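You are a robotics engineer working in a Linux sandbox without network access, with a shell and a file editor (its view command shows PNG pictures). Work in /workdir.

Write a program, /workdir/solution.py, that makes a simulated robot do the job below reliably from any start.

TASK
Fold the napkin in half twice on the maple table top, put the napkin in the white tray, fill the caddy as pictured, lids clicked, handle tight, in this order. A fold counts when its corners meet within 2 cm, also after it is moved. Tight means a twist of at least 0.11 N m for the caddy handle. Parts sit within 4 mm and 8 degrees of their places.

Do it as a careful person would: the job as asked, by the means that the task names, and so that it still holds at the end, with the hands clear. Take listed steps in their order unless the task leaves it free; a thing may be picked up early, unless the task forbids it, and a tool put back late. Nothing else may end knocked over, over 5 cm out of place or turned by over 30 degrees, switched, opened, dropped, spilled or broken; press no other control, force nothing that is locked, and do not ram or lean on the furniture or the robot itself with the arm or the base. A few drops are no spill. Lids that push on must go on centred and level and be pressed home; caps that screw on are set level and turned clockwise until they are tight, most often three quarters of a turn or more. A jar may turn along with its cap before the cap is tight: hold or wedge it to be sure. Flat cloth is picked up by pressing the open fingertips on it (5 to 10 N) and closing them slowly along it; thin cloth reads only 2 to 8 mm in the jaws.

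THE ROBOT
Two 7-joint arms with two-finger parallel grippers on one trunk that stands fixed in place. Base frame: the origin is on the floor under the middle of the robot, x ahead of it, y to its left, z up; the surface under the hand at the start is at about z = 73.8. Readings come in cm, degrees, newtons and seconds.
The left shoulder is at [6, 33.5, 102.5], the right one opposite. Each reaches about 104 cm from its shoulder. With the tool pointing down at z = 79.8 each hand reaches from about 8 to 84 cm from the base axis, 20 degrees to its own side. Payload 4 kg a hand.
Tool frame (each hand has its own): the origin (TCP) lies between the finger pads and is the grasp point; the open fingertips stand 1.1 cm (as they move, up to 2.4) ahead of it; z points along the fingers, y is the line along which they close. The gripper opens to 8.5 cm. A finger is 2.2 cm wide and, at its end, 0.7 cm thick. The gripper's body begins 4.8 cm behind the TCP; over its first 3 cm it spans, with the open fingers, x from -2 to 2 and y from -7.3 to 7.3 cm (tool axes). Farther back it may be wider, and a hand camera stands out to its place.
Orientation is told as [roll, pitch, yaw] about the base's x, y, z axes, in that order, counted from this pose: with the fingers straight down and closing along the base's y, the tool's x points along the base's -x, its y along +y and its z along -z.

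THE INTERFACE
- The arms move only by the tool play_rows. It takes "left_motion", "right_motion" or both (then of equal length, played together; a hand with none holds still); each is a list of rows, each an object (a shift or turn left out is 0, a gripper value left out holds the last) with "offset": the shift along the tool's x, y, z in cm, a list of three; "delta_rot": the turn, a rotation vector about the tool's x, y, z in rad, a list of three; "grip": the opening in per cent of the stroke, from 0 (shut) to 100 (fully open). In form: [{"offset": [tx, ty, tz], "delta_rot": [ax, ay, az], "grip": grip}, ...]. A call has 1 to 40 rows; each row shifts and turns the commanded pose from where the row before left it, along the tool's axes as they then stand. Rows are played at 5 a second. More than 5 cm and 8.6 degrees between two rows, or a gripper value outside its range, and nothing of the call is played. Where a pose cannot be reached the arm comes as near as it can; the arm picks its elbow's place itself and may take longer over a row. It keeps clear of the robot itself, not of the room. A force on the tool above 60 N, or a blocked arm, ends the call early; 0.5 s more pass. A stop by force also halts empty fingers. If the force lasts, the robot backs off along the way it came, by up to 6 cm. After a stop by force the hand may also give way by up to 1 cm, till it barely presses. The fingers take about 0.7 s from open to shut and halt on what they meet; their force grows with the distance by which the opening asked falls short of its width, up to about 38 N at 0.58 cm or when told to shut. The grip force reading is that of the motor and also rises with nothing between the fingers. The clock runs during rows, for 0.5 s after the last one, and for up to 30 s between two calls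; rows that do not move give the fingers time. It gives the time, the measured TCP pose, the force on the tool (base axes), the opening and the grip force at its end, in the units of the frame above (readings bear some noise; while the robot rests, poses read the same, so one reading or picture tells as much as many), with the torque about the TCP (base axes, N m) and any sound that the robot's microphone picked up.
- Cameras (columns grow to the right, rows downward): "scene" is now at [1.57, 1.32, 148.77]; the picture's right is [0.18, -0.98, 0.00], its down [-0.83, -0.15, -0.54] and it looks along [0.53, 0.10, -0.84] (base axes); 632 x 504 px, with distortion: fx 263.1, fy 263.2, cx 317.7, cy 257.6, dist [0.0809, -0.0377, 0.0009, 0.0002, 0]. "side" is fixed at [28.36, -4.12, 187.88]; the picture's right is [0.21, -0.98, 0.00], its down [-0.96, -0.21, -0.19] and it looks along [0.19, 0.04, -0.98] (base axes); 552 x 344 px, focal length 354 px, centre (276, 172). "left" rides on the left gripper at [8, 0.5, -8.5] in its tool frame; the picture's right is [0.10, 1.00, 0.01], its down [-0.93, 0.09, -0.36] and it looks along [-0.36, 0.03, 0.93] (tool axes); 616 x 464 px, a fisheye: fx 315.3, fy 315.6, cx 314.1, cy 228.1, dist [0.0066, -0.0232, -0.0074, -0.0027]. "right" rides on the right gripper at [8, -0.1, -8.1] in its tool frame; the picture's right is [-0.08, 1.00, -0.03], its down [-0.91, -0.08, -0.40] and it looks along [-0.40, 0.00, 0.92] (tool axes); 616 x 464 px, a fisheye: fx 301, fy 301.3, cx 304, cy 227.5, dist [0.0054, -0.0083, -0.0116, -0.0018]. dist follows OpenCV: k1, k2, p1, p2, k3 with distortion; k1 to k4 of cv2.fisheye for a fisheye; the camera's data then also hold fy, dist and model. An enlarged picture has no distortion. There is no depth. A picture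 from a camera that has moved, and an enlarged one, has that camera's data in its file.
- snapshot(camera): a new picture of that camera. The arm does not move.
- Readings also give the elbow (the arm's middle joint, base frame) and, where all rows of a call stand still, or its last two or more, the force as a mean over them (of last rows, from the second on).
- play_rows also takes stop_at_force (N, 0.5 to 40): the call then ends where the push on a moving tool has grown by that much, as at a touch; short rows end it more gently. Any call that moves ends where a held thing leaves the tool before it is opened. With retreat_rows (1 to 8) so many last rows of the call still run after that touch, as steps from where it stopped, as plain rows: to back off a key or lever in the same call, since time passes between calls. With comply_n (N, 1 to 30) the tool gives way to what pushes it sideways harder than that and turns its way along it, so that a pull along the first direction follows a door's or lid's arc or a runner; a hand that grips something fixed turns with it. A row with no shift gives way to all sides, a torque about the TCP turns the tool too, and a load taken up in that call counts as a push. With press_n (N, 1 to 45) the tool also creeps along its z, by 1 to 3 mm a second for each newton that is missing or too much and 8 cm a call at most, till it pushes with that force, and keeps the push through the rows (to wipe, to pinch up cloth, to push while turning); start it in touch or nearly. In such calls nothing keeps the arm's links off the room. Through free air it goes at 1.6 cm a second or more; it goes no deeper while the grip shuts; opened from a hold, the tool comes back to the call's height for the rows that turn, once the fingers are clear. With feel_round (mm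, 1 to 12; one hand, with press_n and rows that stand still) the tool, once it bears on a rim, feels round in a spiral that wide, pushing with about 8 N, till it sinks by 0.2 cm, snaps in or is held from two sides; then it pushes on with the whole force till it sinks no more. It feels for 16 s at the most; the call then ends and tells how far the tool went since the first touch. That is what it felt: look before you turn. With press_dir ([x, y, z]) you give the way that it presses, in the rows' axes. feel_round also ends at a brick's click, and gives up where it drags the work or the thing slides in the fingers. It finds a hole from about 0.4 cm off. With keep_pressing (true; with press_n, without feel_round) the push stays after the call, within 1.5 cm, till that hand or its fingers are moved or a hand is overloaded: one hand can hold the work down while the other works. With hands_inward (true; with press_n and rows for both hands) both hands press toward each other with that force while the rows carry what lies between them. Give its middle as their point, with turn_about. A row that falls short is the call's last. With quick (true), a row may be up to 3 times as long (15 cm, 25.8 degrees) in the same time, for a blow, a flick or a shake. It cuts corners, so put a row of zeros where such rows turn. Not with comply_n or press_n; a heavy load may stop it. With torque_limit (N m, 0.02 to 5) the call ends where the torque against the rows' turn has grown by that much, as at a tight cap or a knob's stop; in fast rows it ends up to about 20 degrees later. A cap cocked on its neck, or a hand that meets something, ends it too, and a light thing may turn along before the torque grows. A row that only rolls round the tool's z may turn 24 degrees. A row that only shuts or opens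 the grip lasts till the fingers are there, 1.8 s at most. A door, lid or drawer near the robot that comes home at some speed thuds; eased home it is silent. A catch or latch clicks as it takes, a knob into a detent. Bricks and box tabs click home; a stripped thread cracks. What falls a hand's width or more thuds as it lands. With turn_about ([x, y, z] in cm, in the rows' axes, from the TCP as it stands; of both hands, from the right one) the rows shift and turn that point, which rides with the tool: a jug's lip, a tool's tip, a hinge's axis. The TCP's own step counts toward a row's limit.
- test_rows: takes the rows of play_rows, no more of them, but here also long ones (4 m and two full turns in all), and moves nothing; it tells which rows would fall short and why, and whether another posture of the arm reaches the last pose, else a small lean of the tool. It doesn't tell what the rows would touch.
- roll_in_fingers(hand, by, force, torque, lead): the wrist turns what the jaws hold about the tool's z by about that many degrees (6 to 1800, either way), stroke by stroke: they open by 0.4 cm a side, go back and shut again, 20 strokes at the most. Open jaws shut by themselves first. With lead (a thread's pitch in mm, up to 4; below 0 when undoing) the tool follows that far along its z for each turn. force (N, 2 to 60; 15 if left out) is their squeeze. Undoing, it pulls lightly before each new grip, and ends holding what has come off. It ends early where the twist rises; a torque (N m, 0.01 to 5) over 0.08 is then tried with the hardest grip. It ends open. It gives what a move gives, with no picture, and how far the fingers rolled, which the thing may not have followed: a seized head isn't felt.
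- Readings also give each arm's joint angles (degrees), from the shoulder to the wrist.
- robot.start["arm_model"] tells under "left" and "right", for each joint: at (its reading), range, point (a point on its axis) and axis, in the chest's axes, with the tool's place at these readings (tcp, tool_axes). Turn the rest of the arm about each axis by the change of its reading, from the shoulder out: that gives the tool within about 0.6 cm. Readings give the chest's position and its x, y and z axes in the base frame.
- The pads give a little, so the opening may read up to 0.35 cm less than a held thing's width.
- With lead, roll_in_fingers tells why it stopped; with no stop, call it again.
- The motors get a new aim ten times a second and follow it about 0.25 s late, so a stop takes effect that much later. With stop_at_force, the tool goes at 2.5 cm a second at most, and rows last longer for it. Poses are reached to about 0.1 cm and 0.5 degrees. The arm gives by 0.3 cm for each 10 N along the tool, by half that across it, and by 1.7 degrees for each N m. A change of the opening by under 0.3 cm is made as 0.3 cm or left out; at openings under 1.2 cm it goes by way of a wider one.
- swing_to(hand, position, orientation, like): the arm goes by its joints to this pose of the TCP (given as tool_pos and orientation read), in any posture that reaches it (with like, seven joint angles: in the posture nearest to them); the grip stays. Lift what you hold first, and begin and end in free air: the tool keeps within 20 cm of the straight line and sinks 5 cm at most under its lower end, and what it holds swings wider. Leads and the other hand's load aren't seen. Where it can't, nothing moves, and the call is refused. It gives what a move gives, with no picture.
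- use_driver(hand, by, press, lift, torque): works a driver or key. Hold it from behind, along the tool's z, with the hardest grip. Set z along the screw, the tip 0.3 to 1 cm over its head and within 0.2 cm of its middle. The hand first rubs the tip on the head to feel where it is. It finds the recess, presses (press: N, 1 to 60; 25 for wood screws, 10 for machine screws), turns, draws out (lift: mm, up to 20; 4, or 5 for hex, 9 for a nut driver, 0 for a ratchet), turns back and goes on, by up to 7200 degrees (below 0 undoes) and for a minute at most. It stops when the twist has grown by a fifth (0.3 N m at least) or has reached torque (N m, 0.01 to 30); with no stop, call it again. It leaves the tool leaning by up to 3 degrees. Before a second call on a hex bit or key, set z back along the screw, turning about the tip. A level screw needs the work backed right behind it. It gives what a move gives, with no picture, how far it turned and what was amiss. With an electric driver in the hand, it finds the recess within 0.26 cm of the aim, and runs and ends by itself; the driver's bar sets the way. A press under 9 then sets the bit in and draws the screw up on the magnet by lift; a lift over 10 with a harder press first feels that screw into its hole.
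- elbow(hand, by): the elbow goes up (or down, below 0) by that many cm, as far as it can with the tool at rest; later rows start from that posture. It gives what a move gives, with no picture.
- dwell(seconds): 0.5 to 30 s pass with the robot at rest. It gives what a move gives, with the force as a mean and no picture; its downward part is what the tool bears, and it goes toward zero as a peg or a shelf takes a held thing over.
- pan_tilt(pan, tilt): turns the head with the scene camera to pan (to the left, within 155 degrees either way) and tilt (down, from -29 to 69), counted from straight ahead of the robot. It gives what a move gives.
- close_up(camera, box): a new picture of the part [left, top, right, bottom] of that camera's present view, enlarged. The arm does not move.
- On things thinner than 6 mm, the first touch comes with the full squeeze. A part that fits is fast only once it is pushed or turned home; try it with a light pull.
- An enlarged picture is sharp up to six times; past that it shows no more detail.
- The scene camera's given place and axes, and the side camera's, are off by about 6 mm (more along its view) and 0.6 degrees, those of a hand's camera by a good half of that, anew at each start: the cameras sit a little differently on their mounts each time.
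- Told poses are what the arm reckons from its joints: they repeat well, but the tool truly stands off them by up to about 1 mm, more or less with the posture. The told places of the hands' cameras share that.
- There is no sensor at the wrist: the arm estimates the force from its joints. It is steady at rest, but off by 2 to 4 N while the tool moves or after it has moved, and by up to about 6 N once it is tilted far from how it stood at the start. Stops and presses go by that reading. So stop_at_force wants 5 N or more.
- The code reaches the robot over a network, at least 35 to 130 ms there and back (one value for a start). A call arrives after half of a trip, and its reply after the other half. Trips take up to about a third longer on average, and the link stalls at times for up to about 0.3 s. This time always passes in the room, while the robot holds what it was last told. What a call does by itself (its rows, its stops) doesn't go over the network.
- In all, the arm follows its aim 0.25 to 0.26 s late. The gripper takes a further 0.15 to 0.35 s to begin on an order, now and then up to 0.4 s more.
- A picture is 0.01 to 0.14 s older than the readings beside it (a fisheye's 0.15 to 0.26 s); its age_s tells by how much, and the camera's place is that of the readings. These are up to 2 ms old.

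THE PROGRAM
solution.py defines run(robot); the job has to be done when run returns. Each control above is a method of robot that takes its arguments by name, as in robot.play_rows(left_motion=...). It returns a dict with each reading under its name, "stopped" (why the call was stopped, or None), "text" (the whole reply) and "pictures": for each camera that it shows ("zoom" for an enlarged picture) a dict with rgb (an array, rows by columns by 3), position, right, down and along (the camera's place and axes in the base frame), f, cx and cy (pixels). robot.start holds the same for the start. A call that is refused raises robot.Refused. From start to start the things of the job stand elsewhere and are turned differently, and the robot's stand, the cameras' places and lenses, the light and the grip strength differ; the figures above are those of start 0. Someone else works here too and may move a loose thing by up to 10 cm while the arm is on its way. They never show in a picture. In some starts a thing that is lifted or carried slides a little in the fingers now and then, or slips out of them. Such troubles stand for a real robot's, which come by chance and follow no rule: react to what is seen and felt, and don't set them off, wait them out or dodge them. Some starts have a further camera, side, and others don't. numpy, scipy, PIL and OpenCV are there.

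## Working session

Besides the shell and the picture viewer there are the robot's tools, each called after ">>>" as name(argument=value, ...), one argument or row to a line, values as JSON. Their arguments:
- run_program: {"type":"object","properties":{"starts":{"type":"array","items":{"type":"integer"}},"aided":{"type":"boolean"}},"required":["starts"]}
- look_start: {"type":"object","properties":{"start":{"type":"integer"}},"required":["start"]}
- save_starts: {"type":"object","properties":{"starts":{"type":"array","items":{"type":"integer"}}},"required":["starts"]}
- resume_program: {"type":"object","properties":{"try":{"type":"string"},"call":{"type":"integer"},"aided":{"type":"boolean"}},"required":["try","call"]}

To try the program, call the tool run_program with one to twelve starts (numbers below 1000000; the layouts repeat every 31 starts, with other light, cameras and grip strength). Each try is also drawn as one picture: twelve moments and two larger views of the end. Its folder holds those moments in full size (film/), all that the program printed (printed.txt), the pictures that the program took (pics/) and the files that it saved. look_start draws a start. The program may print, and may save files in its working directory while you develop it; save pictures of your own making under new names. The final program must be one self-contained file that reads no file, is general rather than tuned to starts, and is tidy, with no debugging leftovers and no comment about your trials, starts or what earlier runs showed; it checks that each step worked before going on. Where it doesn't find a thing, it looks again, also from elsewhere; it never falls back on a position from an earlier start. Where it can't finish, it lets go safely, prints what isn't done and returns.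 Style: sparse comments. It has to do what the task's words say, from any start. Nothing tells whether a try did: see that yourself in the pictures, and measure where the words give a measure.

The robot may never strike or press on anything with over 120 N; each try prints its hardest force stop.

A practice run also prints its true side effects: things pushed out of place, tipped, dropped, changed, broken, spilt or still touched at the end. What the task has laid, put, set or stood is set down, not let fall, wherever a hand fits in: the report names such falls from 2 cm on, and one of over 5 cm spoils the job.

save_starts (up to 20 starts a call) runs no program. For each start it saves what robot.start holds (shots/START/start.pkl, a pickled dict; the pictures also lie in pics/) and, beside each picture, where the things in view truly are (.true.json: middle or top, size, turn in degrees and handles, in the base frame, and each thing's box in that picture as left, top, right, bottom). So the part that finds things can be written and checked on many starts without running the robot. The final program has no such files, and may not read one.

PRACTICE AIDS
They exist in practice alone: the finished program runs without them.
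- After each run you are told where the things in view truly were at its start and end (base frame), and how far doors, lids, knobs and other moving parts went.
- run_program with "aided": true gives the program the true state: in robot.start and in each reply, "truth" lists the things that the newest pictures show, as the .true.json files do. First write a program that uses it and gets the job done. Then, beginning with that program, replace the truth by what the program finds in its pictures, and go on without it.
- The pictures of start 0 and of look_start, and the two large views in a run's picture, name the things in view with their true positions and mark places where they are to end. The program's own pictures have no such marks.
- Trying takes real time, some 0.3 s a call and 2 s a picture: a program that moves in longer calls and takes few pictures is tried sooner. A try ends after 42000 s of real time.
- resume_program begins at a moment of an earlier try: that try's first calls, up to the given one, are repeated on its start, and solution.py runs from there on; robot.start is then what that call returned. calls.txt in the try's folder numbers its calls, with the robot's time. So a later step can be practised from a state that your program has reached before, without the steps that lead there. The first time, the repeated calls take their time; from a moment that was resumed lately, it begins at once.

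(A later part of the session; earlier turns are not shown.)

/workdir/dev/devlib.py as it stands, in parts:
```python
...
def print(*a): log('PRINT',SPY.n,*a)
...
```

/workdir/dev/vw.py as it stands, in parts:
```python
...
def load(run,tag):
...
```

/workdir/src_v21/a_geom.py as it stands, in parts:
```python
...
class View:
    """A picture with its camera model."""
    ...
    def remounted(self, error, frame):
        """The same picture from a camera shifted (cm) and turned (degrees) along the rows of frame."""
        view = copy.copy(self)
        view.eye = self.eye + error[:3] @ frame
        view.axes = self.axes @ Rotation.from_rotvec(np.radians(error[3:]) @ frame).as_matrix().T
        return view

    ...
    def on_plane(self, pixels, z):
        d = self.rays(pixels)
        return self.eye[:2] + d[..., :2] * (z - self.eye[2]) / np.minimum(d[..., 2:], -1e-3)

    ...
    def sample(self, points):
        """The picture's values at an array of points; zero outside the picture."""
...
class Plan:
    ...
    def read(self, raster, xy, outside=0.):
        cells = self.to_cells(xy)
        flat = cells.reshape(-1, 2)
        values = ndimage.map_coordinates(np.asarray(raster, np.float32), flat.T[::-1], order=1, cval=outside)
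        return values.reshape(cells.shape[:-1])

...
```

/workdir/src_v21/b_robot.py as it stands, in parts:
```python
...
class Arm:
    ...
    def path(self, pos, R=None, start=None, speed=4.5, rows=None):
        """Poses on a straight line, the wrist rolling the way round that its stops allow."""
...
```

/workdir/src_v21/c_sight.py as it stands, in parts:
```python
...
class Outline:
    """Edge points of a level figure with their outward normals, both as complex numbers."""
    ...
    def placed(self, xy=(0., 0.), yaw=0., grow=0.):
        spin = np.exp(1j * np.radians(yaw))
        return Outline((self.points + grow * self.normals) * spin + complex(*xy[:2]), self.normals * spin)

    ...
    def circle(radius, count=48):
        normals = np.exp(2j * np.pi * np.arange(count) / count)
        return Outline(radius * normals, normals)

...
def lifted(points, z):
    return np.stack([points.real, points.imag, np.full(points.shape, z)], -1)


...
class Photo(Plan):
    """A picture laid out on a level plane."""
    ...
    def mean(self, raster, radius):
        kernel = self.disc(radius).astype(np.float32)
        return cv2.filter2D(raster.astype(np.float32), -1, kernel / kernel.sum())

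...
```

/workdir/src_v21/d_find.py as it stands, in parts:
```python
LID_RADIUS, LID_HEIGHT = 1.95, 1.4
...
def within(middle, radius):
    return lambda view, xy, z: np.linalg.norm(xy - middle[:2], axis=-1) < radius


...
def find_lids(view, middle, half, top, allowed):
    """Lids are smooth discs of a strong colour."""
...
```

```bash
cd /workdir && sed -n 30,256p src/d_find.py; grep -v '^  #' runs/156_start239/log.txt | sed -n '/NAPKIN DONE/,$p' | cut -c1-120 | head -60
```

```text
def has_colour(view, shade, colour):
    if colour == 'wooden':
        return is_warm(shade)
    if colour == 'yellow':
        return (shade.imag > max(0.42, view.wood.imag + 0.12)) & (hue_gap(shade, colour) < 25)
    return (np.abs(shade) > 0.1) & (hue_gap(shade, colour) < 35)


def find_shakers(view, middle, half, top, allowed):
    """Shakers are known by the seven holes in their white tops."""
    photo = Photo(view, middle, half, top)
    turned = np.array([photo.match(DOTS.placed(yaw=yaw)) for yaw in range(0, 60, 10)])
    score = (0.7 * turned.max(0) + 0.3 * photo.match(Outline.circle(1.55))) * allowed(view, photo.xy, top)
    found = []
    for xy, cell, quality in photo.peaks(score, 0.35, 6):
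        xy, yaw, share = snap(view, DOTS, xy, 10 * turned.argmax(0)[cell], top, 0.15)
        shade = (shade_of(view, DOTS.placed(xy, yaw, -0.17), top)
                 - shade_of(view, Outline.circle(1.36).placed(xy), top))
        if share > 0.5 and abs(shade) > 0.05:
            found.append(Sighting(xy, yaw, quality, shade))
    return found


def lid_outline(view, xy, top):
    return Outline.turned_body(LID_PROFILE, at(xy, top - LID_HEIGHT / 2), -UP, view.eye, top)


def find_lids(view, middle, half, top, allowed):
    """Lids are smooth discs of a strong colour."""
    photo = Photo(view, middle, half, top)
    shade = photo.tint
    cool = (np.abs(shade) > 0.12) & (np.abs(wrap(np.degrees(np.angle(shade)) + 85)) < 100)
    plain = photo.mean((cool | has_colour(view, shade, 'yellow')) * np.clip(1.6 - 2 * photo.busy, 0, 1), 1.5)
    rim = np.maximum(photo.match(Outline.circle(1.85)), photo.match(Outline.circle(1.95)))
    found = []
    for xy, _, quality in photo.peaks(plain * rim * allowed(view, photo.xy, top), 0.2, 8):
        xy, _, share = snap(view, lid_outline(view, xy, top), xy, 0, top, 0.4, turns=False)
        if share > 0.4:
            found.append(Sighting(xy, 0., (quality + share) / 2, shade_of(view, Outline.circle(1.).placed(xy), top)))
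    return found


def by_colour(sightings):
    """Give each colour the sighting that suits it best."""
    if not sightings:
        return {}
    gaps = np.array([[hue_gap(s.shade, colour) for colour in HUES] for s in sightings])
    worth = (np.array([s.score for s in sightings])[:, None] + 0.5 - gaps / 80) * (gaps < 35)
    rows, columns = optimize.linear_sum_assignment(-worth)
    return {list(HUES)[c]: sightings[r] for r, c in zip(rows, columns) if worth[r, c] > 0}


def find_caddy(view, middle, half, top, allowed):
    """The caddy's place, with its yaw from the colours of its rings."""
    photo = Photo(view, middle, half, top, 0.12)
    turned = np.array([photo.match(CADDY.placed(yaw=yaw)) for yaw in range(0, 90, 3)])
    best = None
    for xy, cell, _ in photo.peaks(turned.max(0) * allowed(view, photo.xy, top), 0.15, 3):
        xy, yaw, share = snap(view, CADDY, xy, 3 * turned.argmax(0)[cell], top, 0.25)

        def agreement(yaw):
            rings = [tint(view.sample(lifted(Outline.circle(2.25).placed(xy + spun(well, yaw)).points, top)))
                     for well in WELLS.values()]
            return sum(np.mean((hue_gap(ring - view.white, colour) < 40) & (np.abs(ring - view.white) > 0.08))
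                       for ring, colour in zip(rings, WELLS)) / 4

        yaw = max((yaw + 90 * k for k in range(4)), key=agreement)
        if share > 0.25 and agreement(yaw) > 0.35 and (best is None or share > best.score):
            best = Sighting(xy, wrap(yaw), share)
    return best


def find_lying(view, middle, half, z, allowed, profile, colour):
    """A turned body on its side; its yaw points from its top to its foot."""
    def outline(xy, yaw, cell):
        return Outline.turned_body(profile, at(xy, z), at(way(yaw), 0), view.eye, z, 110, cell)

    def matches(photo, centre, yaws, likely, count):
        turned = np.array([photo.match(outline(centre, yaw, 0.05)) for yaw in yaws])
        return [Sighting(xy, yaws[turned.argmax(0)[cell]], quality)
                for xy, cell, quality in photo.peaks(turned.max(0) * likely, 0., count)]

    def fit(xy, yaw):
        photo = Photo(view, xy, 9, z, floor=0.2)
        best = matches(photo, xy, yaw + np.arange(-8, 9, 2), within(xy, 1.5)(view, photo.xy, z), 1)[0]
        xy, more, share = snap(view, outline(best.xy, best.yaw, 0.02), best.xy, 0, z, 0.25)
        return Sighting(xy, wrap(best.yaw + more), (best.score + share) / 2)

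    blocks = int(np.ceil(half / 11))
    steps = (np.arange(blocks) * 2 + 1 - blocks) * half / blocks
    guesses = []
    for centre in np.array(list(itertools.product(steps, steps))) + middle:
        photo = Photo(view, centre, half / blocks + 6, z, 0.12, floor=0.2)
        likely = allowed(view, photo.xy, z) & (photo.mean(has_colour(view, photo.tint, colour), 0.6) > 0.8)
        likely &= np.abs(photo.xy - centre).max(2) <= half / blocks
        if likely.any():
            guesses += matches(photo, centre, np.arange(0, 180, 6), likely, 3)
    guesses = sorted(guesses, key=lambda guess: -guess.score)[:5]
    fits = [fit(guess.xy, guess.yaw + flip) for guess in guesses if guess.score > 0.05 for flip in (0, 180)]
    return max((body for body in fits if body.score > 0.4), key=lambda body: body.score, default=None)


def find_lying_shaker(view, middle, half, z, allowed, colour):
    """A shaker on its side shows its coloured filling, with the white top beyond one end."""
    filling = find_lying(view, middle, half, z, allowed, FILLING_PROFILE, colour)
    if not filling:
        return None

    def paleness(yaw):
        arch = 1.5 * way(np.arange(40, 141, 10)).T @ [at(way(yaw + 90), 0), UP]
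        return max(np.median(view.sample(at(filling.xy - back * way(yaw), z) + arch).min(1)) for back in (3.3, 3.45, 3.6))

    yaw = max(filling.yaw, filling.yaw + 180, key=paleness)
    return filling._replace(xy=filling.xy - 0.6 * way(yaw), yaw=yaw)


def find_upright_handle(view, middle, radius, top):
    z = top - HANDLE_LENGTH / 2

    def outline(xy):
        return Outline.turned_body(HANDLE_PROFILE, at(xy, z), -UP, view.eye, z, 110)

    photo = Photo(view, middle, radius + 9, z, floor=0.2)
    wooden = photo.mean(is_warm(photo.tint), 0.6) > 0.8
    for xy, _, quality in photo.peaks(photo.match(outline(middle)) * wooden * within(middle, radius)(view, photo.xy, z), 0.2, 1):
        for reach in (0.4, 0.2):
            xy, _, share = snap(view, outline(xy), xy, 0, z, reach, turns=False)
        if quality + share > 0.7:
            return Sighting(xy, 0., (quality + share) / 2)
    return None


def has_hole(view, point):
    photo = Photo(view, point, 2, point[2], 0.05)
    light = photo.rgb.mean(2)
    around = np.min([photo.gather(light, 0.7 * np.exp(1j * np.radians(a + np.arange(0, 60, 10)))) for a in range(0, 360, 60)], 0)
    darkness = (photo.mean(light, 0.15) / (around + 1))[np.linalg.norm(photo.xy - point[:2], axis=2) < 0.5].min()
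    log('hole', darkness)  # DEV
    return darkness < 0.8


def is_hollow(view, xy, top):
    """An upturned lid is shaded just inside its rim."""
    light = [view.sample(lifted(Outline.circle(radius).placed(xy).points, top)).mean(1) for radius in (1.3, 1.65, 1.78)]
    log('hollow %.2f' % np.median(light[0] / (np.maximum(*light[1:]) + 1))) if np.median(light[0] / (np.maximum(*light[1:]) + 1)) < 0.93 else 0  # DEV
    return np.median(light[0] / (np.maximum(*light[1:]) + 1)) < 0.84


def find_tray(view, middle, half, top, allowed):
    photo = Photo(view, middle, half, top, 0.25)
    pale = photo.mean((np.abs(photo.tint) < 0.12) & (photo.rgb.min(2) > 60), 8.)
    turned = np.array([photo.match(TRAY.placed(yaw=yaw)) for yaw in range(0, 90, 2)])
    for xy, cell, _ in photo.peaks(turned.max(0) * (0.3 + 0.7 * pale) * allowed(view, photo.xy, top), 0.15, 1):
        xy, yaw, share = snap(view, TRAY, xy, 2 * turned.argmax(0)[cell], top, 0.4)
        return Sighting(xy, yaw, share)
    return None


TABLE_DEPTH, TABLE_THICKNESS = 67., 2.5
BOARD_HALF, BOARD_HEIGHT, BOARD_SLOPE, BOARD_FOOT = 21., 26.5, 0.5, 19.5


class Table:
    """The table top with the leaflets on it. Its own axes run inward from the front edge and left from the end."""

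    def __init__(self, view, z):
        self.z = z
        photo = Photo(view, view.on_plane(view.centre, z), 90, z, 0.4)
        warm = (photo.rgb.max(2) > 70) & is_warm(photo.tint)
        self.wood = np.median(photo.tint[warm].real) + 1j * np.median(photo.tint[warm].imag)
        wooden = (self.woodiness(photo.tint) > 0.55) & (photo.rgb.max(2) > 0.45 * np.median(photo.rgb[warm].max(1)))
        labels, count = ndimage.label(cv2.morphologyEx(wooden.astype(np.uint8), cv2.MORPH_OPEN, photo.disc(1.2)))
        top = labels == 1 + np.argmax(ndimage.sum(wooden, labels, np.arange(count) + 1))
        self._find_edges(view, photo.xy[top & ~ndimage.binary_erosion(top)])
        self._find_boards(photo, wooden)

    def woodiness(self, shade):
        return (shade * np.conj(self.wood)).real / abs(self.wood) ** 2

    def _find_edges(self, view, border):
        def support(yaw):
            depths = border @ way(yaw)
            counts, bins = np.histogram(depths, np.arange(5, np.median(depths), 0.8))
            return counts.max(), yaw, bins[counts.argmax()] + 0.4

        _, yaw, depth = max(support(yaw) for yaw in heading(view.axes[2]) + np.arange(-35, 35, 0.25))
        line = border[np.abs(border @ way(yaw) - depth) < 0.8]
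        self.yaw = yaw - np.degrees(np.polyfit(line @ way(yaw + 90), line @ way(yaw), 1)[0])
        self.inward, self.leftward = way(self.yaw), way(self.yaw + 90)
        underside = view.on_plane(view.project(at(line.mean(0), self.z)), self.z - TABLE_THICKNESS)
        depths, sides = (border - underside) @ self.inward, border @ self.leftward
        ends = [sides[np.abs(depths - d) < 1].min() for d in range(4, 40, 2) if np.any(np.abs(depths - d) < 1)]
        self.corner = (underside @ self.inward) * self.inward + np.median(ends) * self.leftward

    def _find_boards(self, photo, wooden):
        paper = (np.abs(photo.tint) < 0.15) & (photo.rgb.min(2) > 50)
        along = 1j * np.arange(-BOARD_HALF, BOARD_HALF, 0.4)
        ends = np.r_[along[:8], along[-8:]]
        yaws = self.yaw + np.arange(-40, 41, 2)
        scores = []
        for spin in np.exp(1j * np.radians(yaws)):
            behind = photo.gather(paper, np.add.outer(np.r_[along, ends, ends], [0.4, 1.2, 2.]) * spin)
            before = photo.gather(wooden, np.add.outer(along, [-0.6, -1.4]) * spin)
            beside = photo.gather(wooden, (ends * 1.17 + 1) * spin)
            scores.append(behind * (0.7 * before + 0.3 * beside))
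        depth = self.local(photo.xy)[..., 0]
        score = np.max(scores, 0) * (depth > 25) * (depth < TABLE_DEPTH - 8)
        self.boards = [(xy, yaws[np.argmax(scores, 0)[cell]]) for xy, cell, _ in photo.peaks(score, 0.55, 2, 35)]

    def local(self, xy):
        return (np.asarray(xy)[..., :2] - self.corner) @ np.array([self.inward, self.leftward]).T

    def spot(self, depth, side):
        return self.corner + depth * self.inward + side * self.leftward

    def in_view(self, view, xy, z, overhang=1.):
        """Which places lie over the table and are not hidden by a leaflet."""
        depth, side = np.moveaxis(self.local(xy), -1, 0)
        seen = (depth > -overhang) & (depth < TABLE_DEPTH) & (side > -1.5)
        for foot, yaw in self.boards:
            normal = at(way(yaw), -BOARD_SLOPE)
            behind = (xy - foot) @ normal[:2] + (z - self.z) * normal[2]
            share = behind / (behind - (view.eye - at(foot, self.z)) @ normal + 1e-9)
            across = (xy + (view.eye[:2] - xy) * share[..., None] - foot) @ way(yaw + 90)
            height = z + (view.eye[2] - z) * share - self.z
            seen &= ~((share > 0) & (share < 1) & (np.abs(across) < BOARD_HALF) & (height < BOARD_HEIGHT))
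        return seen
NAPKIN DONE 2068.3
hole 0.3216635
slid ('handle', 'wooden') (array([ 0.27, -0.04]), 0.47)
PRINT 996 the wooden handle slid in the fingers; trying again
slid ('handle', 'wooden') (array([-0.1 ,  0.11]), 0.61)
twists [0.   0.11 0.4 ] 0.27
lid 24 -0.09 -0.05
lid 24 -0.05 -0.09
lid 24 -0.09 -0.1
hollow 0.92
slid ('lid', 'yellow') (array([-0.09,  0.04]), 0.8)
PRINT 1235 the yellow lid does not sit on its shaker; trying again
hollow 0.90
slid ('lid', 'yellow') (array([-0.11,  0.03]), 0.75)
PRINT 1265 the yellow lid does not sit on its shaker; trying again
hollow 0.74
PRINT 1312 the fingers missed the yellow lid; trying again
hollow 0.82
PRINT 1353 the fingers missed the yellow lid; trying again
hollow 0.88
PRINT 1377 the yellow lid does not sit on its shaker; trying again
hollow 0.82
PRINT 1403 the yellow lid slipped out of the fingers; trying again
hollow 0.83
PRINT 1444 the fingers missed the yellow lid; trying again
slid ('lid', 'yellow') (array([-0.28,  0.02]), 0.78)
PRINT 1463 the yellow lid slid in the fingers; trying again
slid ('lid', 'yellow') (array([-0.43,  0.06]), 0.81)
PRINT 1488 the yellow lid slid in the fingers; trying again
hollow 0.83
END caddy 0.0 0 H 0.00/7.0 S 0.14/3.8 0.12/3.8 0.02/3.8 0.12/3.8 L 25.69/0.7 0.12/6.8 0.02/6.8 0.12/6.8
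Traceback (most recent call last):
  File "solution.py", line 2997, in run
    try: f(dev_bot(robot))
         ~^^^^^^^^^^^^^^^^
  File "solution.py", line 3076, in run
    try: A.build()
         ~~~~~~~^^
  File "solution.py", line 1710, in build
    self.picker.persist(step, colour)
    ~~~~~~~~~~~~~~~~~~~^^^^^^^^^^^^^^
  File "solution.py", line 1500, in persist
    return step(*arguments)
  File "solution.py", line 1701, in close_shaker
    self.set_lid(colour)
    ~~~~~~~~~~~~^^^^^^^^
  File "solution.py", line 1668, in set_lid
    picker.take(name, picker.chooser(name, Sighting(site.well(colour), 0., foot=LID_SEAT), [shaker]))
    ~~~~~~~~~~~^^^^^^^^^^^^^^^^^^^^^^^^^^^^^^^^^^^^^^^^^^^^^^^^^^^^^^^^^^^^^^^^^^^^^^^^^^^^^^^^^^^^^^
  File "solution.py", line 1275, in take
    self.site.parts[name] = self.approach(name, choose)
                            ~~~~~~~~~~~~~^^^^^^^^^^^^^^
  File "solution.py", line 1260, in approach
    self.tip_over(state)
    ~~~~~~~~~~~~~^^^^^^^
  File "solution.py", line 1460, in tip_over
    self.tip_over(tipped, True)
    ~~~~~~~~~~~~~^^^^^^^^^^^^^^
  File "solution.py", line 1444, in tip_over
    (self.grasp if is_ready else self.take)(name, functools.partial(self.side_grip, name))
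```

```bash
cd /workdir && grep -H '^hollow' runs/1[2-5]*/log.txt | cut -c6-60 | awk '{a[$1]=a[$1]" "$2} END{for(k in a) print k,a[k]}' | sort; ls runs/156_start239/pics | grep left | tail -45 | tr '\n' ' '; grep -E '^  #(129[89]|130[0-9]|131[0-2]|134[4-9]|135[0-3]) ' runs/156_start239/log.txt | cut -c1-200
```

```text
139_start18/log.txt:hollow  0.72 0.72
151_start185/log.txt:hollow  0.79 0.84 0.73 0.80 0.82
156_start239/log.txt:hollow  0.87 0.92 0.90 0.74 0.82 0.88 0.82 0.83 0.83
1383_left.png 1385_left.json 1385_left.png 1395_left.json 1395_left.png 1406_left.json 1406_left.png 1424_left.json 1424_left.png 1428_left.json 1428_left.png 1430_left.json 1430_left.png 1454_left.json 1454_left.png 1456_left.json 1456_left.png 1474_left.json 1474_left.png 1476_left.json 1476_left.png 1486_left.json 1486_left.png 1497_left.json 1497_left.png 1515_left.json 1515_left.png 1519_left.json 1519_left.png 1521_left.json 1521_left.png 1540_left.json 1540_left.png 1544_left.json 1544_left.png 1546_left.json 1546_left.png 1565_left.json 1565_left.png 1567_left.json 1567_left.png 1577_left.json 1577_left.png 1588_left.json 1588_left.png   #1298 play_rows {'stop_at_force': 8} r1.7 t2647.5 L [55.41, 57.08, 75.81] [0.2, 50.3, -153.8] F[-2.0, -1.8, -0.2] g5.05 j[-20, 55, 8, 131, 4, -56, -8] 
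  #1299 play_rows  r1.6 t2649.2 L [55.42, 57.02, 75.86] [-0.2, 49.8, -154.1] F[-1.2, -2.4, -1.9] g3.83 j[-20, 54, 8, 131, 4, -55, -8] 
  #1300 play_rows  r1.7 t2650.3 L [55.44, 57.01, 80.34] [-0.2, 49.7, -154.1] F[0.0, -2.0, -1.1] g3.83 j[-20, 46, 8, 132, 5, -48, -8] 
  #1301 play_rows  r6.7 t2654.4 L [57.19, 57.86, 78.42] [0.1, -31.7, -154.4] F[1.8, -0.8, -0.2] g3.83 j[-26, 84, -4, 10, 4, 118, 0] 
  #1302 play_rows {'stop_at_force': 10} r1.2 t2655.2 L [56.99, 57.76, 78.31] [0.1, -31.7, -154.4] F[1.5, -1.2, 0.8] g3.83 j[-26, 83, -4, 13, 4, 116, 0] 
  #1303 play_rows {'stop_at_force': 5} r3.6 t2657.6 L [56.27, 57.39, 76.88] [0.3, -33.9, -154.5] F[1.3, -0.5, 0.6] g3.83 j[-26, 85, -4, 12, 4, 117, 0] 
  #1304 play_rows  r1.3 t2658.8 L [56.2, 57.46, 76.91] [-0.3, -34.0, -154.2] F[0.4, -0.7, 0.9] g5.19 j[-26, 85, -4, 12, 4, 117, 0] 
  #1305 play_rows  r1.1 t2660.3 L [54.99, 56.81, 83.07] [-0.3, -33.9, -154.2] F[0.7, -1.1, -1.7] g5.25 j[-26, 75, -1, 24, 1, 115, 0] 
  #1306 play_rows  r2.4 t2664.2 L [55.39, 57.05, 83.05] [0.6, 49.9, -153.1] F[-2.4, -3.5, -1.0] g5.19 j[-24, 41, 2, 132, 2, -43, -3] 
  #1307 snapshot {'camera': 'left'} r0.7 t  
  #1308 play_rows  r0.5 t2665.1 L [55.4, 57.06, 80.48] [-0.3, 50.1, -154.2] F[-1.3, -3.4, 0.7] g5.25 j[-24, 46, 3, 132, 2, -48, -2] 
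  #1309 play_rows {'stop_at_force': 8} r1.6 t2667.6 L [55.38, 56.91, 76.06] [-0.3, 50.1, -154.3] F[-0.2, -1.0, 0.3] g5.19 j[-24, 54, 3, 131, 1, -55, -3] 
  #1310 play_rows  r1.1 t2669.2 L [55.38, 56.9, 76.07] [-0.3, 50.1, -154.3] F[-0.2, -1.1, 0.1] g0.0 j[-24, 54, 3, 131, 1, -55, -3] 
  #1311 play_rows  r1.1 t2670.8 L [55.38, 56.9, 76.07] [-0.3, 50.1, -154.3] F[-0.4, -1.1, 0.2] g5.37 j[-24, 54, 3, 131, 1, -55, -3] 
  #1312 play_rows  r0.7 t2671.9 L [55.34, 56.88, 82.09] [-0.3, 50.1, -154.2] F[0.3, -0.8, -1.7] g5.37 j[-24, 43, 3, 133, 1, -46, -2] 
  #1344 play_rows {'stop_at_force': 5} r1.6 t2719.8 L [57.1, 57.69, 78.07] [0.2, -32.0, -154.4] F[0.4, -0.2, -2.0] g3.89 j[-26, 84, -1, 11, 1, 117, 0] 
  #1345 play_rows  r1.1 t2721.0 L [57.1, 57.69, 78.07] [0.2, -32.0, -154.4] F[0.2, -0.3, -2.0] g5.16 j[-26, 84, -1, 11, 1, 117, 0] 
  #1346 play_rows  r1.0 t2722.5 L [55.62, 56.97, 84.38] [0.2, -31.9, -154.4] F[0.2, 0.8, -0.5] g5.16 j[-26, 73, -1, 24, 1, 115, 0] 
  #1347 play_rows  r3.0 t2726.4 L [55.27, 56.82, 83.04] [-0.1, 49.7, -154.2] F[-2.0, -1.6, -1.6] g5.16 j[-24, 41, 2, 133, 2, -43, -2] 
  #1348 snapshot {'camera': 'left'} r0.7 t  
  #1349 play_rows  r0.6 t2727.3 L [55.38, 56.86, 80.53] [-0.3, 50.1, -154.4] F[-0.7, -2.8, -0.5] g5.16 j[-24, 46, 2, 133, 1, -48, -2] 
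  #1350 play_rows {'stop_at_force': 8} r1.8 t2729.9 L [55.29, 56.88, 75.98] [0.5, 50.1, -153.8] F[-1.7, -2.0, -0.7] g5.16 j[-25, 54, 2, 132, 2, -56, -3] 
  #1351 play_rows  r1.2 t2731.7 L [55.3, 56.88, 76.01] [0.5, 50.2, -153.8] F[-1.7, -1.9, -0.6] g0.0 j[-25, 54, 2, 132, 2, -56, -3] 
  #1352 play_rows  r1.1 t2733.1 L [55.3, 56.88, 76.01] [0.5, 50.2, -153.8] F[-1.6, -1.9, -0.7] g5.39 j[-25, 54, 2, 132, 2, -56, -3] 
  #1353 play_rows  r0.9 t2734.2 L [55.25, 56.85, 82.03] [0.5, 50.1, -153.8] F[-0.4, -2.3, -3.0] g5.39 j[-25, 43, 2, 133, 2, -46, -3] 
```

```bash
cd /workdir && grep -c 'does not sit' runs/1[0-5]*/log.txt | grep -v ':0'; grep -B1 '^hollow' runs/156_start239/log.txt | grep -v '^--' | cut -c1-16 | tr '\n' ' '; ls runs/156_start239/pics | grep left.png | tail -42 | head -26 | tr '\n' ' '; grep -n 'snapshot' runs/156_start239/calls.txt | sed -n '/^12[0-6]/p' | head -20
```

```text
runs/156_start239/log.txt:3
  #54 snapshot { hollow 0.87   #1224 snapshot hollow 0.92   #1254 snapshot hollow 0.90   #1284 snapshot hollow 0.74   #1325 snapshot hollow 0.82   #1366 snapshot hollow 0.88   #1396 snapshot hollow 0.82   #1416 snapshot hollow 0.83   #1507 snapshot hollow 0.83 1227_left.png 1231_left.png 1233_left.png 1245_left.png 1249_left.png 1251_left.png 1263_left.png 1267_left.png 1269_left.png 1282_left.png 1286_left.png 1288_left.png 1312_left.png 1316_left.png 1318_left.png 1342_left.png 1344_left.png 1354_left.png 1365_left.png 1383_left.png 1385_left.png 1395_left.png 1406_left.png 1424_left.png 1428_left.png 1430_left.png 1201:1201 2477.6 s snapshot
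1205:1205 2483.1 s snapshot
1207:1207 2487.2 s snapshot
1219:1219 2506.0 s snapshot
1223:1223 2511.4 s snapshot
1225:1225 2513.8 s snapshot
1239:1239 2555.3 s snapshot
1249:1249 2564.5 s snapshot
1253:1253 2569.8 s snapshot
1255:1255 2572.1 s snapshot
1269:1269 2613.5 s snapshot
```

```bash
cd /workdir && ls runs/156_start239/pics | grep left.png | head -14 | tr '\n' ' '; python3 - <<'EOF'
import cv2,numpy as np
ims=[cv2.imread(f'/workdir/runs/156_start239/pics/{n}_left.png')[100:330,200:430] for n in (1245,1263,1282,1312,1342,1383,1424,1454,1474,1565)]
ims=[cv2.resize(i,(320,320)) for i in ims]
cv2.imwrite('/workdir/pics/m.png',np.vstack([np.hstack(ims[:5]),np.hstack(ims[5:])]))
EOF
sed -n 1,75p runs/156_start239/log.txt | grep -v '^  #' | cut -c1-150
```

```text
000_left.png 020_left.png 023_left.png 025_left.png 028_left.png 031_left.png 036_left.png 045_left.png 050_left.png 066_left.png 071_left.png 1022_left.png 1032_left.png 1034_left.png calib [-0.13 -0.39 -0.94  0.1   0.34  0.44 -0.1   0.25 -0.05 -0.11  0.07  0.06] rms 0.17555994781567233 [12, 9, 6, 9, 8]
CHECK z 0.00 9 [0.19 0.05 0.13 0.11 0.07 0.12 0.03 0.02 0.1 ]
NAP 0 call 23 0.19
place Turner right 31 66
place Tower left 53 239
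lane 44.51759910492336
strays {'purple lid': 0, 'yellow lid': 0}
strays {'yellow lid': 0}
PRINT 41 stopped in row 10 (left hand): the held thing left the tool; the commanded pose is now the measured one; trying again
hollow 0.87
take -8 (5.4, 14, False) 
```

View /workdir/pics/m.png

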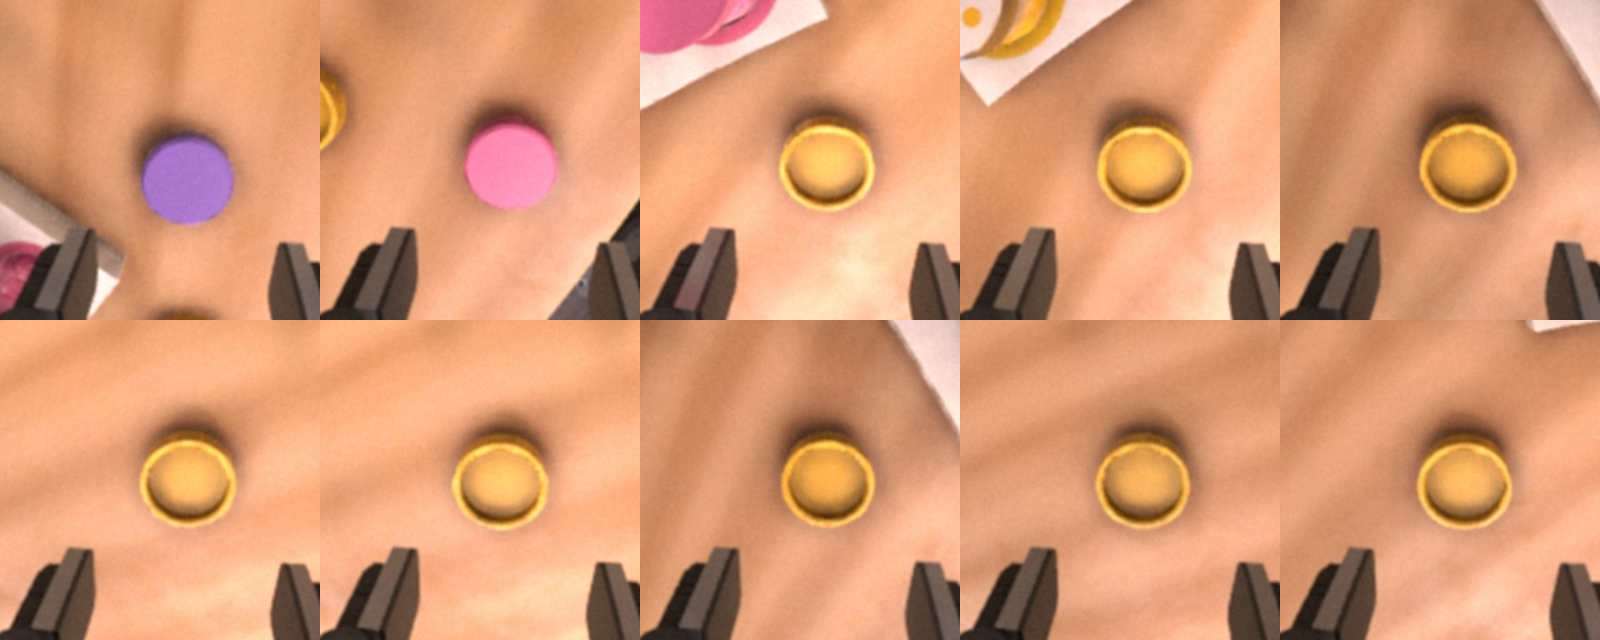

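```bash
cd /workdir && cat runs/156_start239/pics/1282_left.json | head -c 600; echo; sed -n '/^class View/,/def project/p' src/a_geom.py; cat > dev/h2.py <<'EOF'
exec(open('dev/vw.py').read())
import json,os
out=[]
for run in sorted(glob.glob('runs/15[146]_start*')+['runs/139_start18']):
    d=pickle.load(open(run+'/state_0.pkl','rb')); z=d['table']['z']+LID_HEIGHT; arm=d['arm']; vals=[]
    for f in sorted(glob.glob(f'{run}/pics/*_{arm}.json')):
        j=json.load(open(f))
        if not 15<j['position'][2]-z<17.5: continue
        j['rgb']=cv2.imread(f[:-4]+'png')[:,:,::-1]; v=View(j); v=v.remounted(d['errors'][arm],v.axes); v.white=d['whites'][arm]; v.wood=d['wood']
        m=v.on_plane(v.centre,z)[:2]
        for s in find_lids(v,m,6,z,within(m,2.5))[:1]:
            if s.score<0.6: continue
            L=lambda r:v.sample(lifted(Outline.circle(r).placed(s.xy).points,z)).mean(1)
            old=np.median(L(1.3)/(np.maximum(L(1.65),L(1.78))+1))
            new=np.percentile(np.min([L(r) for r in (1.2,1.35,1.5)],0)/(np.maximum(L(1.65),L(1.78))+1),25)
            vals.append((round(new,2),round(old,2),os.path.basename(f)[:4]))
    print(run[5:],len(vals),' '.join('%.2f/%.2f'%v[:2] for v in sorted(vals) if v[0]<0.93),'| %.2f'%min([v[0] for v in vals if v[0]>=0.93],default=9))
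EOF
python3 dev/h2.py
```

```text
{"position": [72.22, 26.2, 90.96], "right": [-0.1232, -0.9901, -0.067], "down": [-0.8913, 0.0807, 0.446], "along": [-0.4362, 0.1147, -0.8925], "f": 320.4, "cx": 321.1, "cy": 231.0, "fy": 320.7, "dist": [-0.0278, -0.0024, -0.0069, -0.0018], "model": "fisheye", "age_s": 0.173}
class View:
    """A picture with its camera model."""

    def __init__(self, picture):
        self.rgb = np.ascontiguousarray(picture['rgb'])
        self.eye = np.array(picture['position'], float)
        u, _, vt = np.linalg.svd(np.array([picture['right'], picture['down'], picture['along']], float))
        self.axes = u @ vt
        self.focal = np.array([picture['f'], picture.get('fy', picture['f'])], float)
        self.centre = np.array([picture['cx'], picture['cy']], float) - 0.5
        self.model = picture.get('model')
        self.dist = picture.get('dist')
        self.size = np.array(self.rgb.shape[1::-1])
        self.white = self.wood = 0j

    def remounted(self, error, frame):
        """The same picture from a camera shifted (cm) and turned (degrees) along the rows of frame."""
        view = copy.copy(self)
        view.eye = self.eye + error[:3] @ frame
        view.axes = self.axes @ Rotation.from_rotvec(np.radians(error[3:]) @ frame).as_matrix().T
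        return view

    def _bend(self, theta):
        return theta * (1 + sum(k * theta ** (2 * i + 2) for i, k in enumerate(self.dist)))

    def project(self, points):
139_start18 3  | 0.97
151_start155 6  | 0.97
151_start158 2  | 0.98
151_start161 5  | 0.96
151_start163 6  | 0.97
151_start164 4  | 0.97
151_start168 4  | 0.97
151_start170 1  | 0.98
151_start171 2  | 0.98
151_start172 5  | 0.95
151_start174 2  | 0.98
151_start177 1  | 0.99
151_start185 7  | 0.98
154_start189 2  | 0.97
154_start201 2  | 0.95
154_start204 2  | 0.99
154_start205 3  | 0.99
154_start206 2  | 0.95
154_start207 7  | 0.95
154_start209 4  | 0.96
154_start210 3  | 0.94
154_start211 6  | 0.96
154_start212 5  | 0.97
154_start213 5  | 0.97
154_start214 5  | 0.97
156_start218 7  | 0.98
156_start219 5  | 0.97
156_start221 7  | 0.96
156_start225 6  | 0.93
156_start229 7  | 0.95
156_start230 4  | 0.97
156_start234 5  | 0.98
156_start236 6  | 0.97
156_start239 4  | 0.98
156_start243 5  | 0.95
156_start245 4  | 0.98
156_start247 1  | 0.99
```

```bash
cd /workdir && sed -i 's/if s.score<0.6: continue/if s.score<0.3: continue/; s/within(m,2.5)/within(m,4)/; s/find_lids(v,m,6/find_lids(v,m,8/' dev/h2.py && python3 dev/h2.py | awk '{printf "%s; ", $0}'
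```

```text
139_start18 8 0.48/0.70 0.54/0.70 0.58/0.75 0.60/0.72 0.60/0.76 | 0.97; 151_start155 6  | 0.97; 151_start158 2  | 0.98; 151_start161 5  | 0.96; 151_start163 6  | 0.97; 151_start164 4  | 0.97; 151_start168 4  | 0.97; 151_start170 1  | 0.98; 151_start171 2  | 0.98; 151_start172 5  | 0.95; 151_start174 2  | 0.98; 151_start177 2  | 0.99; 151_start185 16 0.35/0.73 0.35/0.74 0.37/0.79 0.39/0.80 0.39/0.85 0.42/0.79 0.45/0.83 0.45/0.85 0.50/0.85 | 0.98; 154_start189 2  | 0.97; 154_start201 2  | 0.95; 154_start204 2  | 0.99; 154_start205 4  | 0.95; 154_start206 2  | 0.95; 154_start207 7  | 0.95; 154_start209 4  | 0.96; 154_start210 3  | 0.94; 154_start211 6  | 0.96; 154_start212 5  | 0.97; 154_start213 5  | 0.97; 154_start214 5  | 0.97; 156_start218 7  | 0.98; 156_start219 6 0.56/0.74 | 0.97; 156_start221 7  | 0.96; 156_start225 6  | 0.93; 156_start229 7  | 0.95; 156_start230 4  | 0.97; 156_start234 5  | 0.98; 156_start236 8 0.74/0.94 0.88/1.04 | 0.97; 156_start239 18 0.43/0.79 0.46/0.83 0.47/0.83 0.48/0.87 0.51/0.90 0.55/0.83 0.57/0.83 0.66/0.91 0.79/0.90 0.79/0.92 0.82/0.96 0.84/1.03 0.85/0.92 0.87/1.03 | 0.98; 156_start243 5  | 0.95; 156_start245 5 0.61/0.82 | 0.98; 156_start247 1  | 0.99; 
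```

```bash
cd /workdir && python3 - <<'EOF'
s=open('dev/h2.py').read()
s=s.replace("sorted(glob.glob('runs/15[146]_start*')+['runs/139_start18'])","['runs/156_start%d'%k for k in (219,236,239,245)]")
s=s.replace("            vals.append(","""            if 0.55<new<0.93:
                im=cv2.resize(Photo(v,s.xy,3,z,0.03).rgb.astype(np.uint8),(200,200))[:,:,::-1].copy(); cv2.circle(im,(100,100),65,(0,0,255),1); cv2.putText(im,'%s %.2f %.2f'%(run[-3:],new,s.score),(2,14),0,0.5,(0,0,0)); out.append(im)
            vals.append(""")
s+="\nout+=[out[0]*0]*(-len(out)%7); cv2.imwrite('pics/m.png',np.vstack([np.hstack(out[i:i+7]) for i in range(0,len(out),7)]))"
exec(s)
EOF
```

```text
156_start219 6 0.56/0.74 | 0.97
156_start236 8 0.74/0.94 0.88/1.04 | 0.97
156_start239 18 0.43/0.79 0.46/0.83 0.47/0.83 0.48/0.87 0.51/0.90 0.55/0.83 0.57/0.83 0.66/0.91 0.79/0.90 0.79/0.92 0.82/0.96 0.84/1.03 0.85/0.92 0.87/1.03 | 0.98
156_start245 5 0.61/0.82 | 0.98
```

View /workdir/pics/m.png

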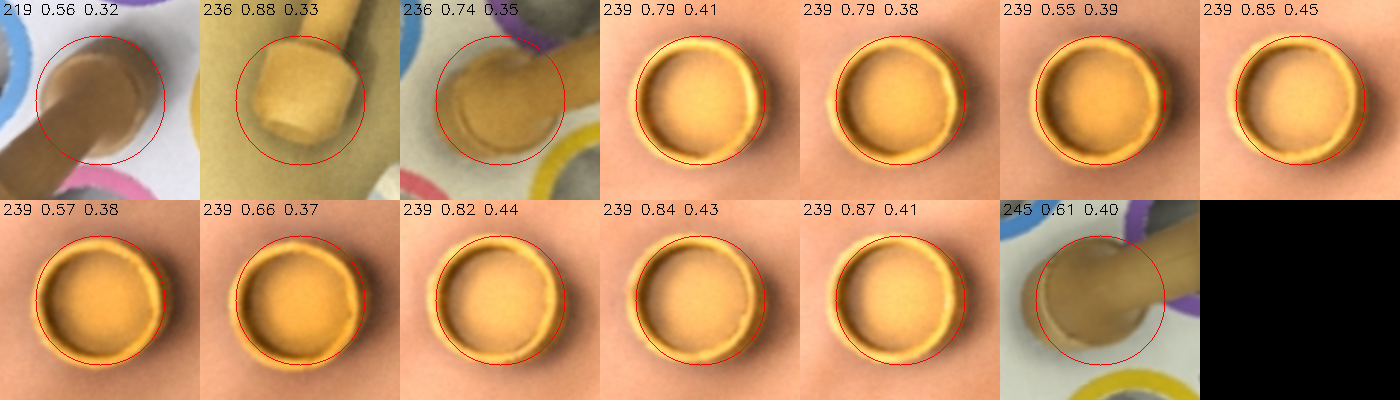

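```bash
cd /workdir && python3 - <<'EOF'
s=open('dev/h2.py').read()
s=s.replace("            vals.append(","""            l=np.array([L(r) for r in (1.2,1.35,1.5,1.65)]); out.append((round(np.percentile(l,3)/np.median(l),2),round(np.percentile(l,3)/np.percentile(l,90),2),round(new,2),round(s.score,2),run[-3:]))
            vals.append(""").replace("    print(run[5:]","    (run[5:]")
exec(s)
print('hollow',[tuple(map(float,o[:2])) for o in sorted(out) if o[2]<0.9 and o[4] in('239','185','t18')])
print('upright',[tuple(map(float,o[:4])) for o in sorted(out) if o[2]>=0.9][:12], min(o[1] for o in out if o[2]>=0.9))
EOF
```

```text
hollow [(0.38, 0.31), (0.38, 0.32), (0.38, 0.32), (0.38, 0.33), (0.38, 0.33), (0.39, 0.33), (0.4, 0.33), (0.4, 0.34), (0.4, 0.35), (0.4, 0.36), (0.41, 0.35), (0.41, 0.35), (0.41, 0.36), (0.42, 0.37), (0.43, 0.35), (0.43, 0.37), (0.43, 0.38), (0.44, 0.37), (0.44, 0.37), (0.44, 0.38), (0.44, 0.38), (0.44, 0.39), (0.45, 0.35), (0.52, 0.4), (0.52, 0.41), (0.53, 0.37), (0.53, 0.39), (0.57, 0.44)]
upright [(0.34, 0.22, 0.95, 0.39), (0.84, 0.79, 0.99, 0.62), (0.86, 0.84, 0.98, 0.8), (0.87, 0.86, 0.98, 0.91), (0.88, 0.86, 0.96, 0.81), (0.88, 0.86, 0.97, 0.91), (0.88, 0.87, 0.98, 0.87), (0.88, 0.87, 0.98, 0.93), (0.89, 0.86, 0.98, 0.9), (0.9, 0.88, 0.95, 0.95), (0.91, 0.87, 0.99, 0.88), (0.91, 0.89, 0.96, 0.89)] 0.22
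```

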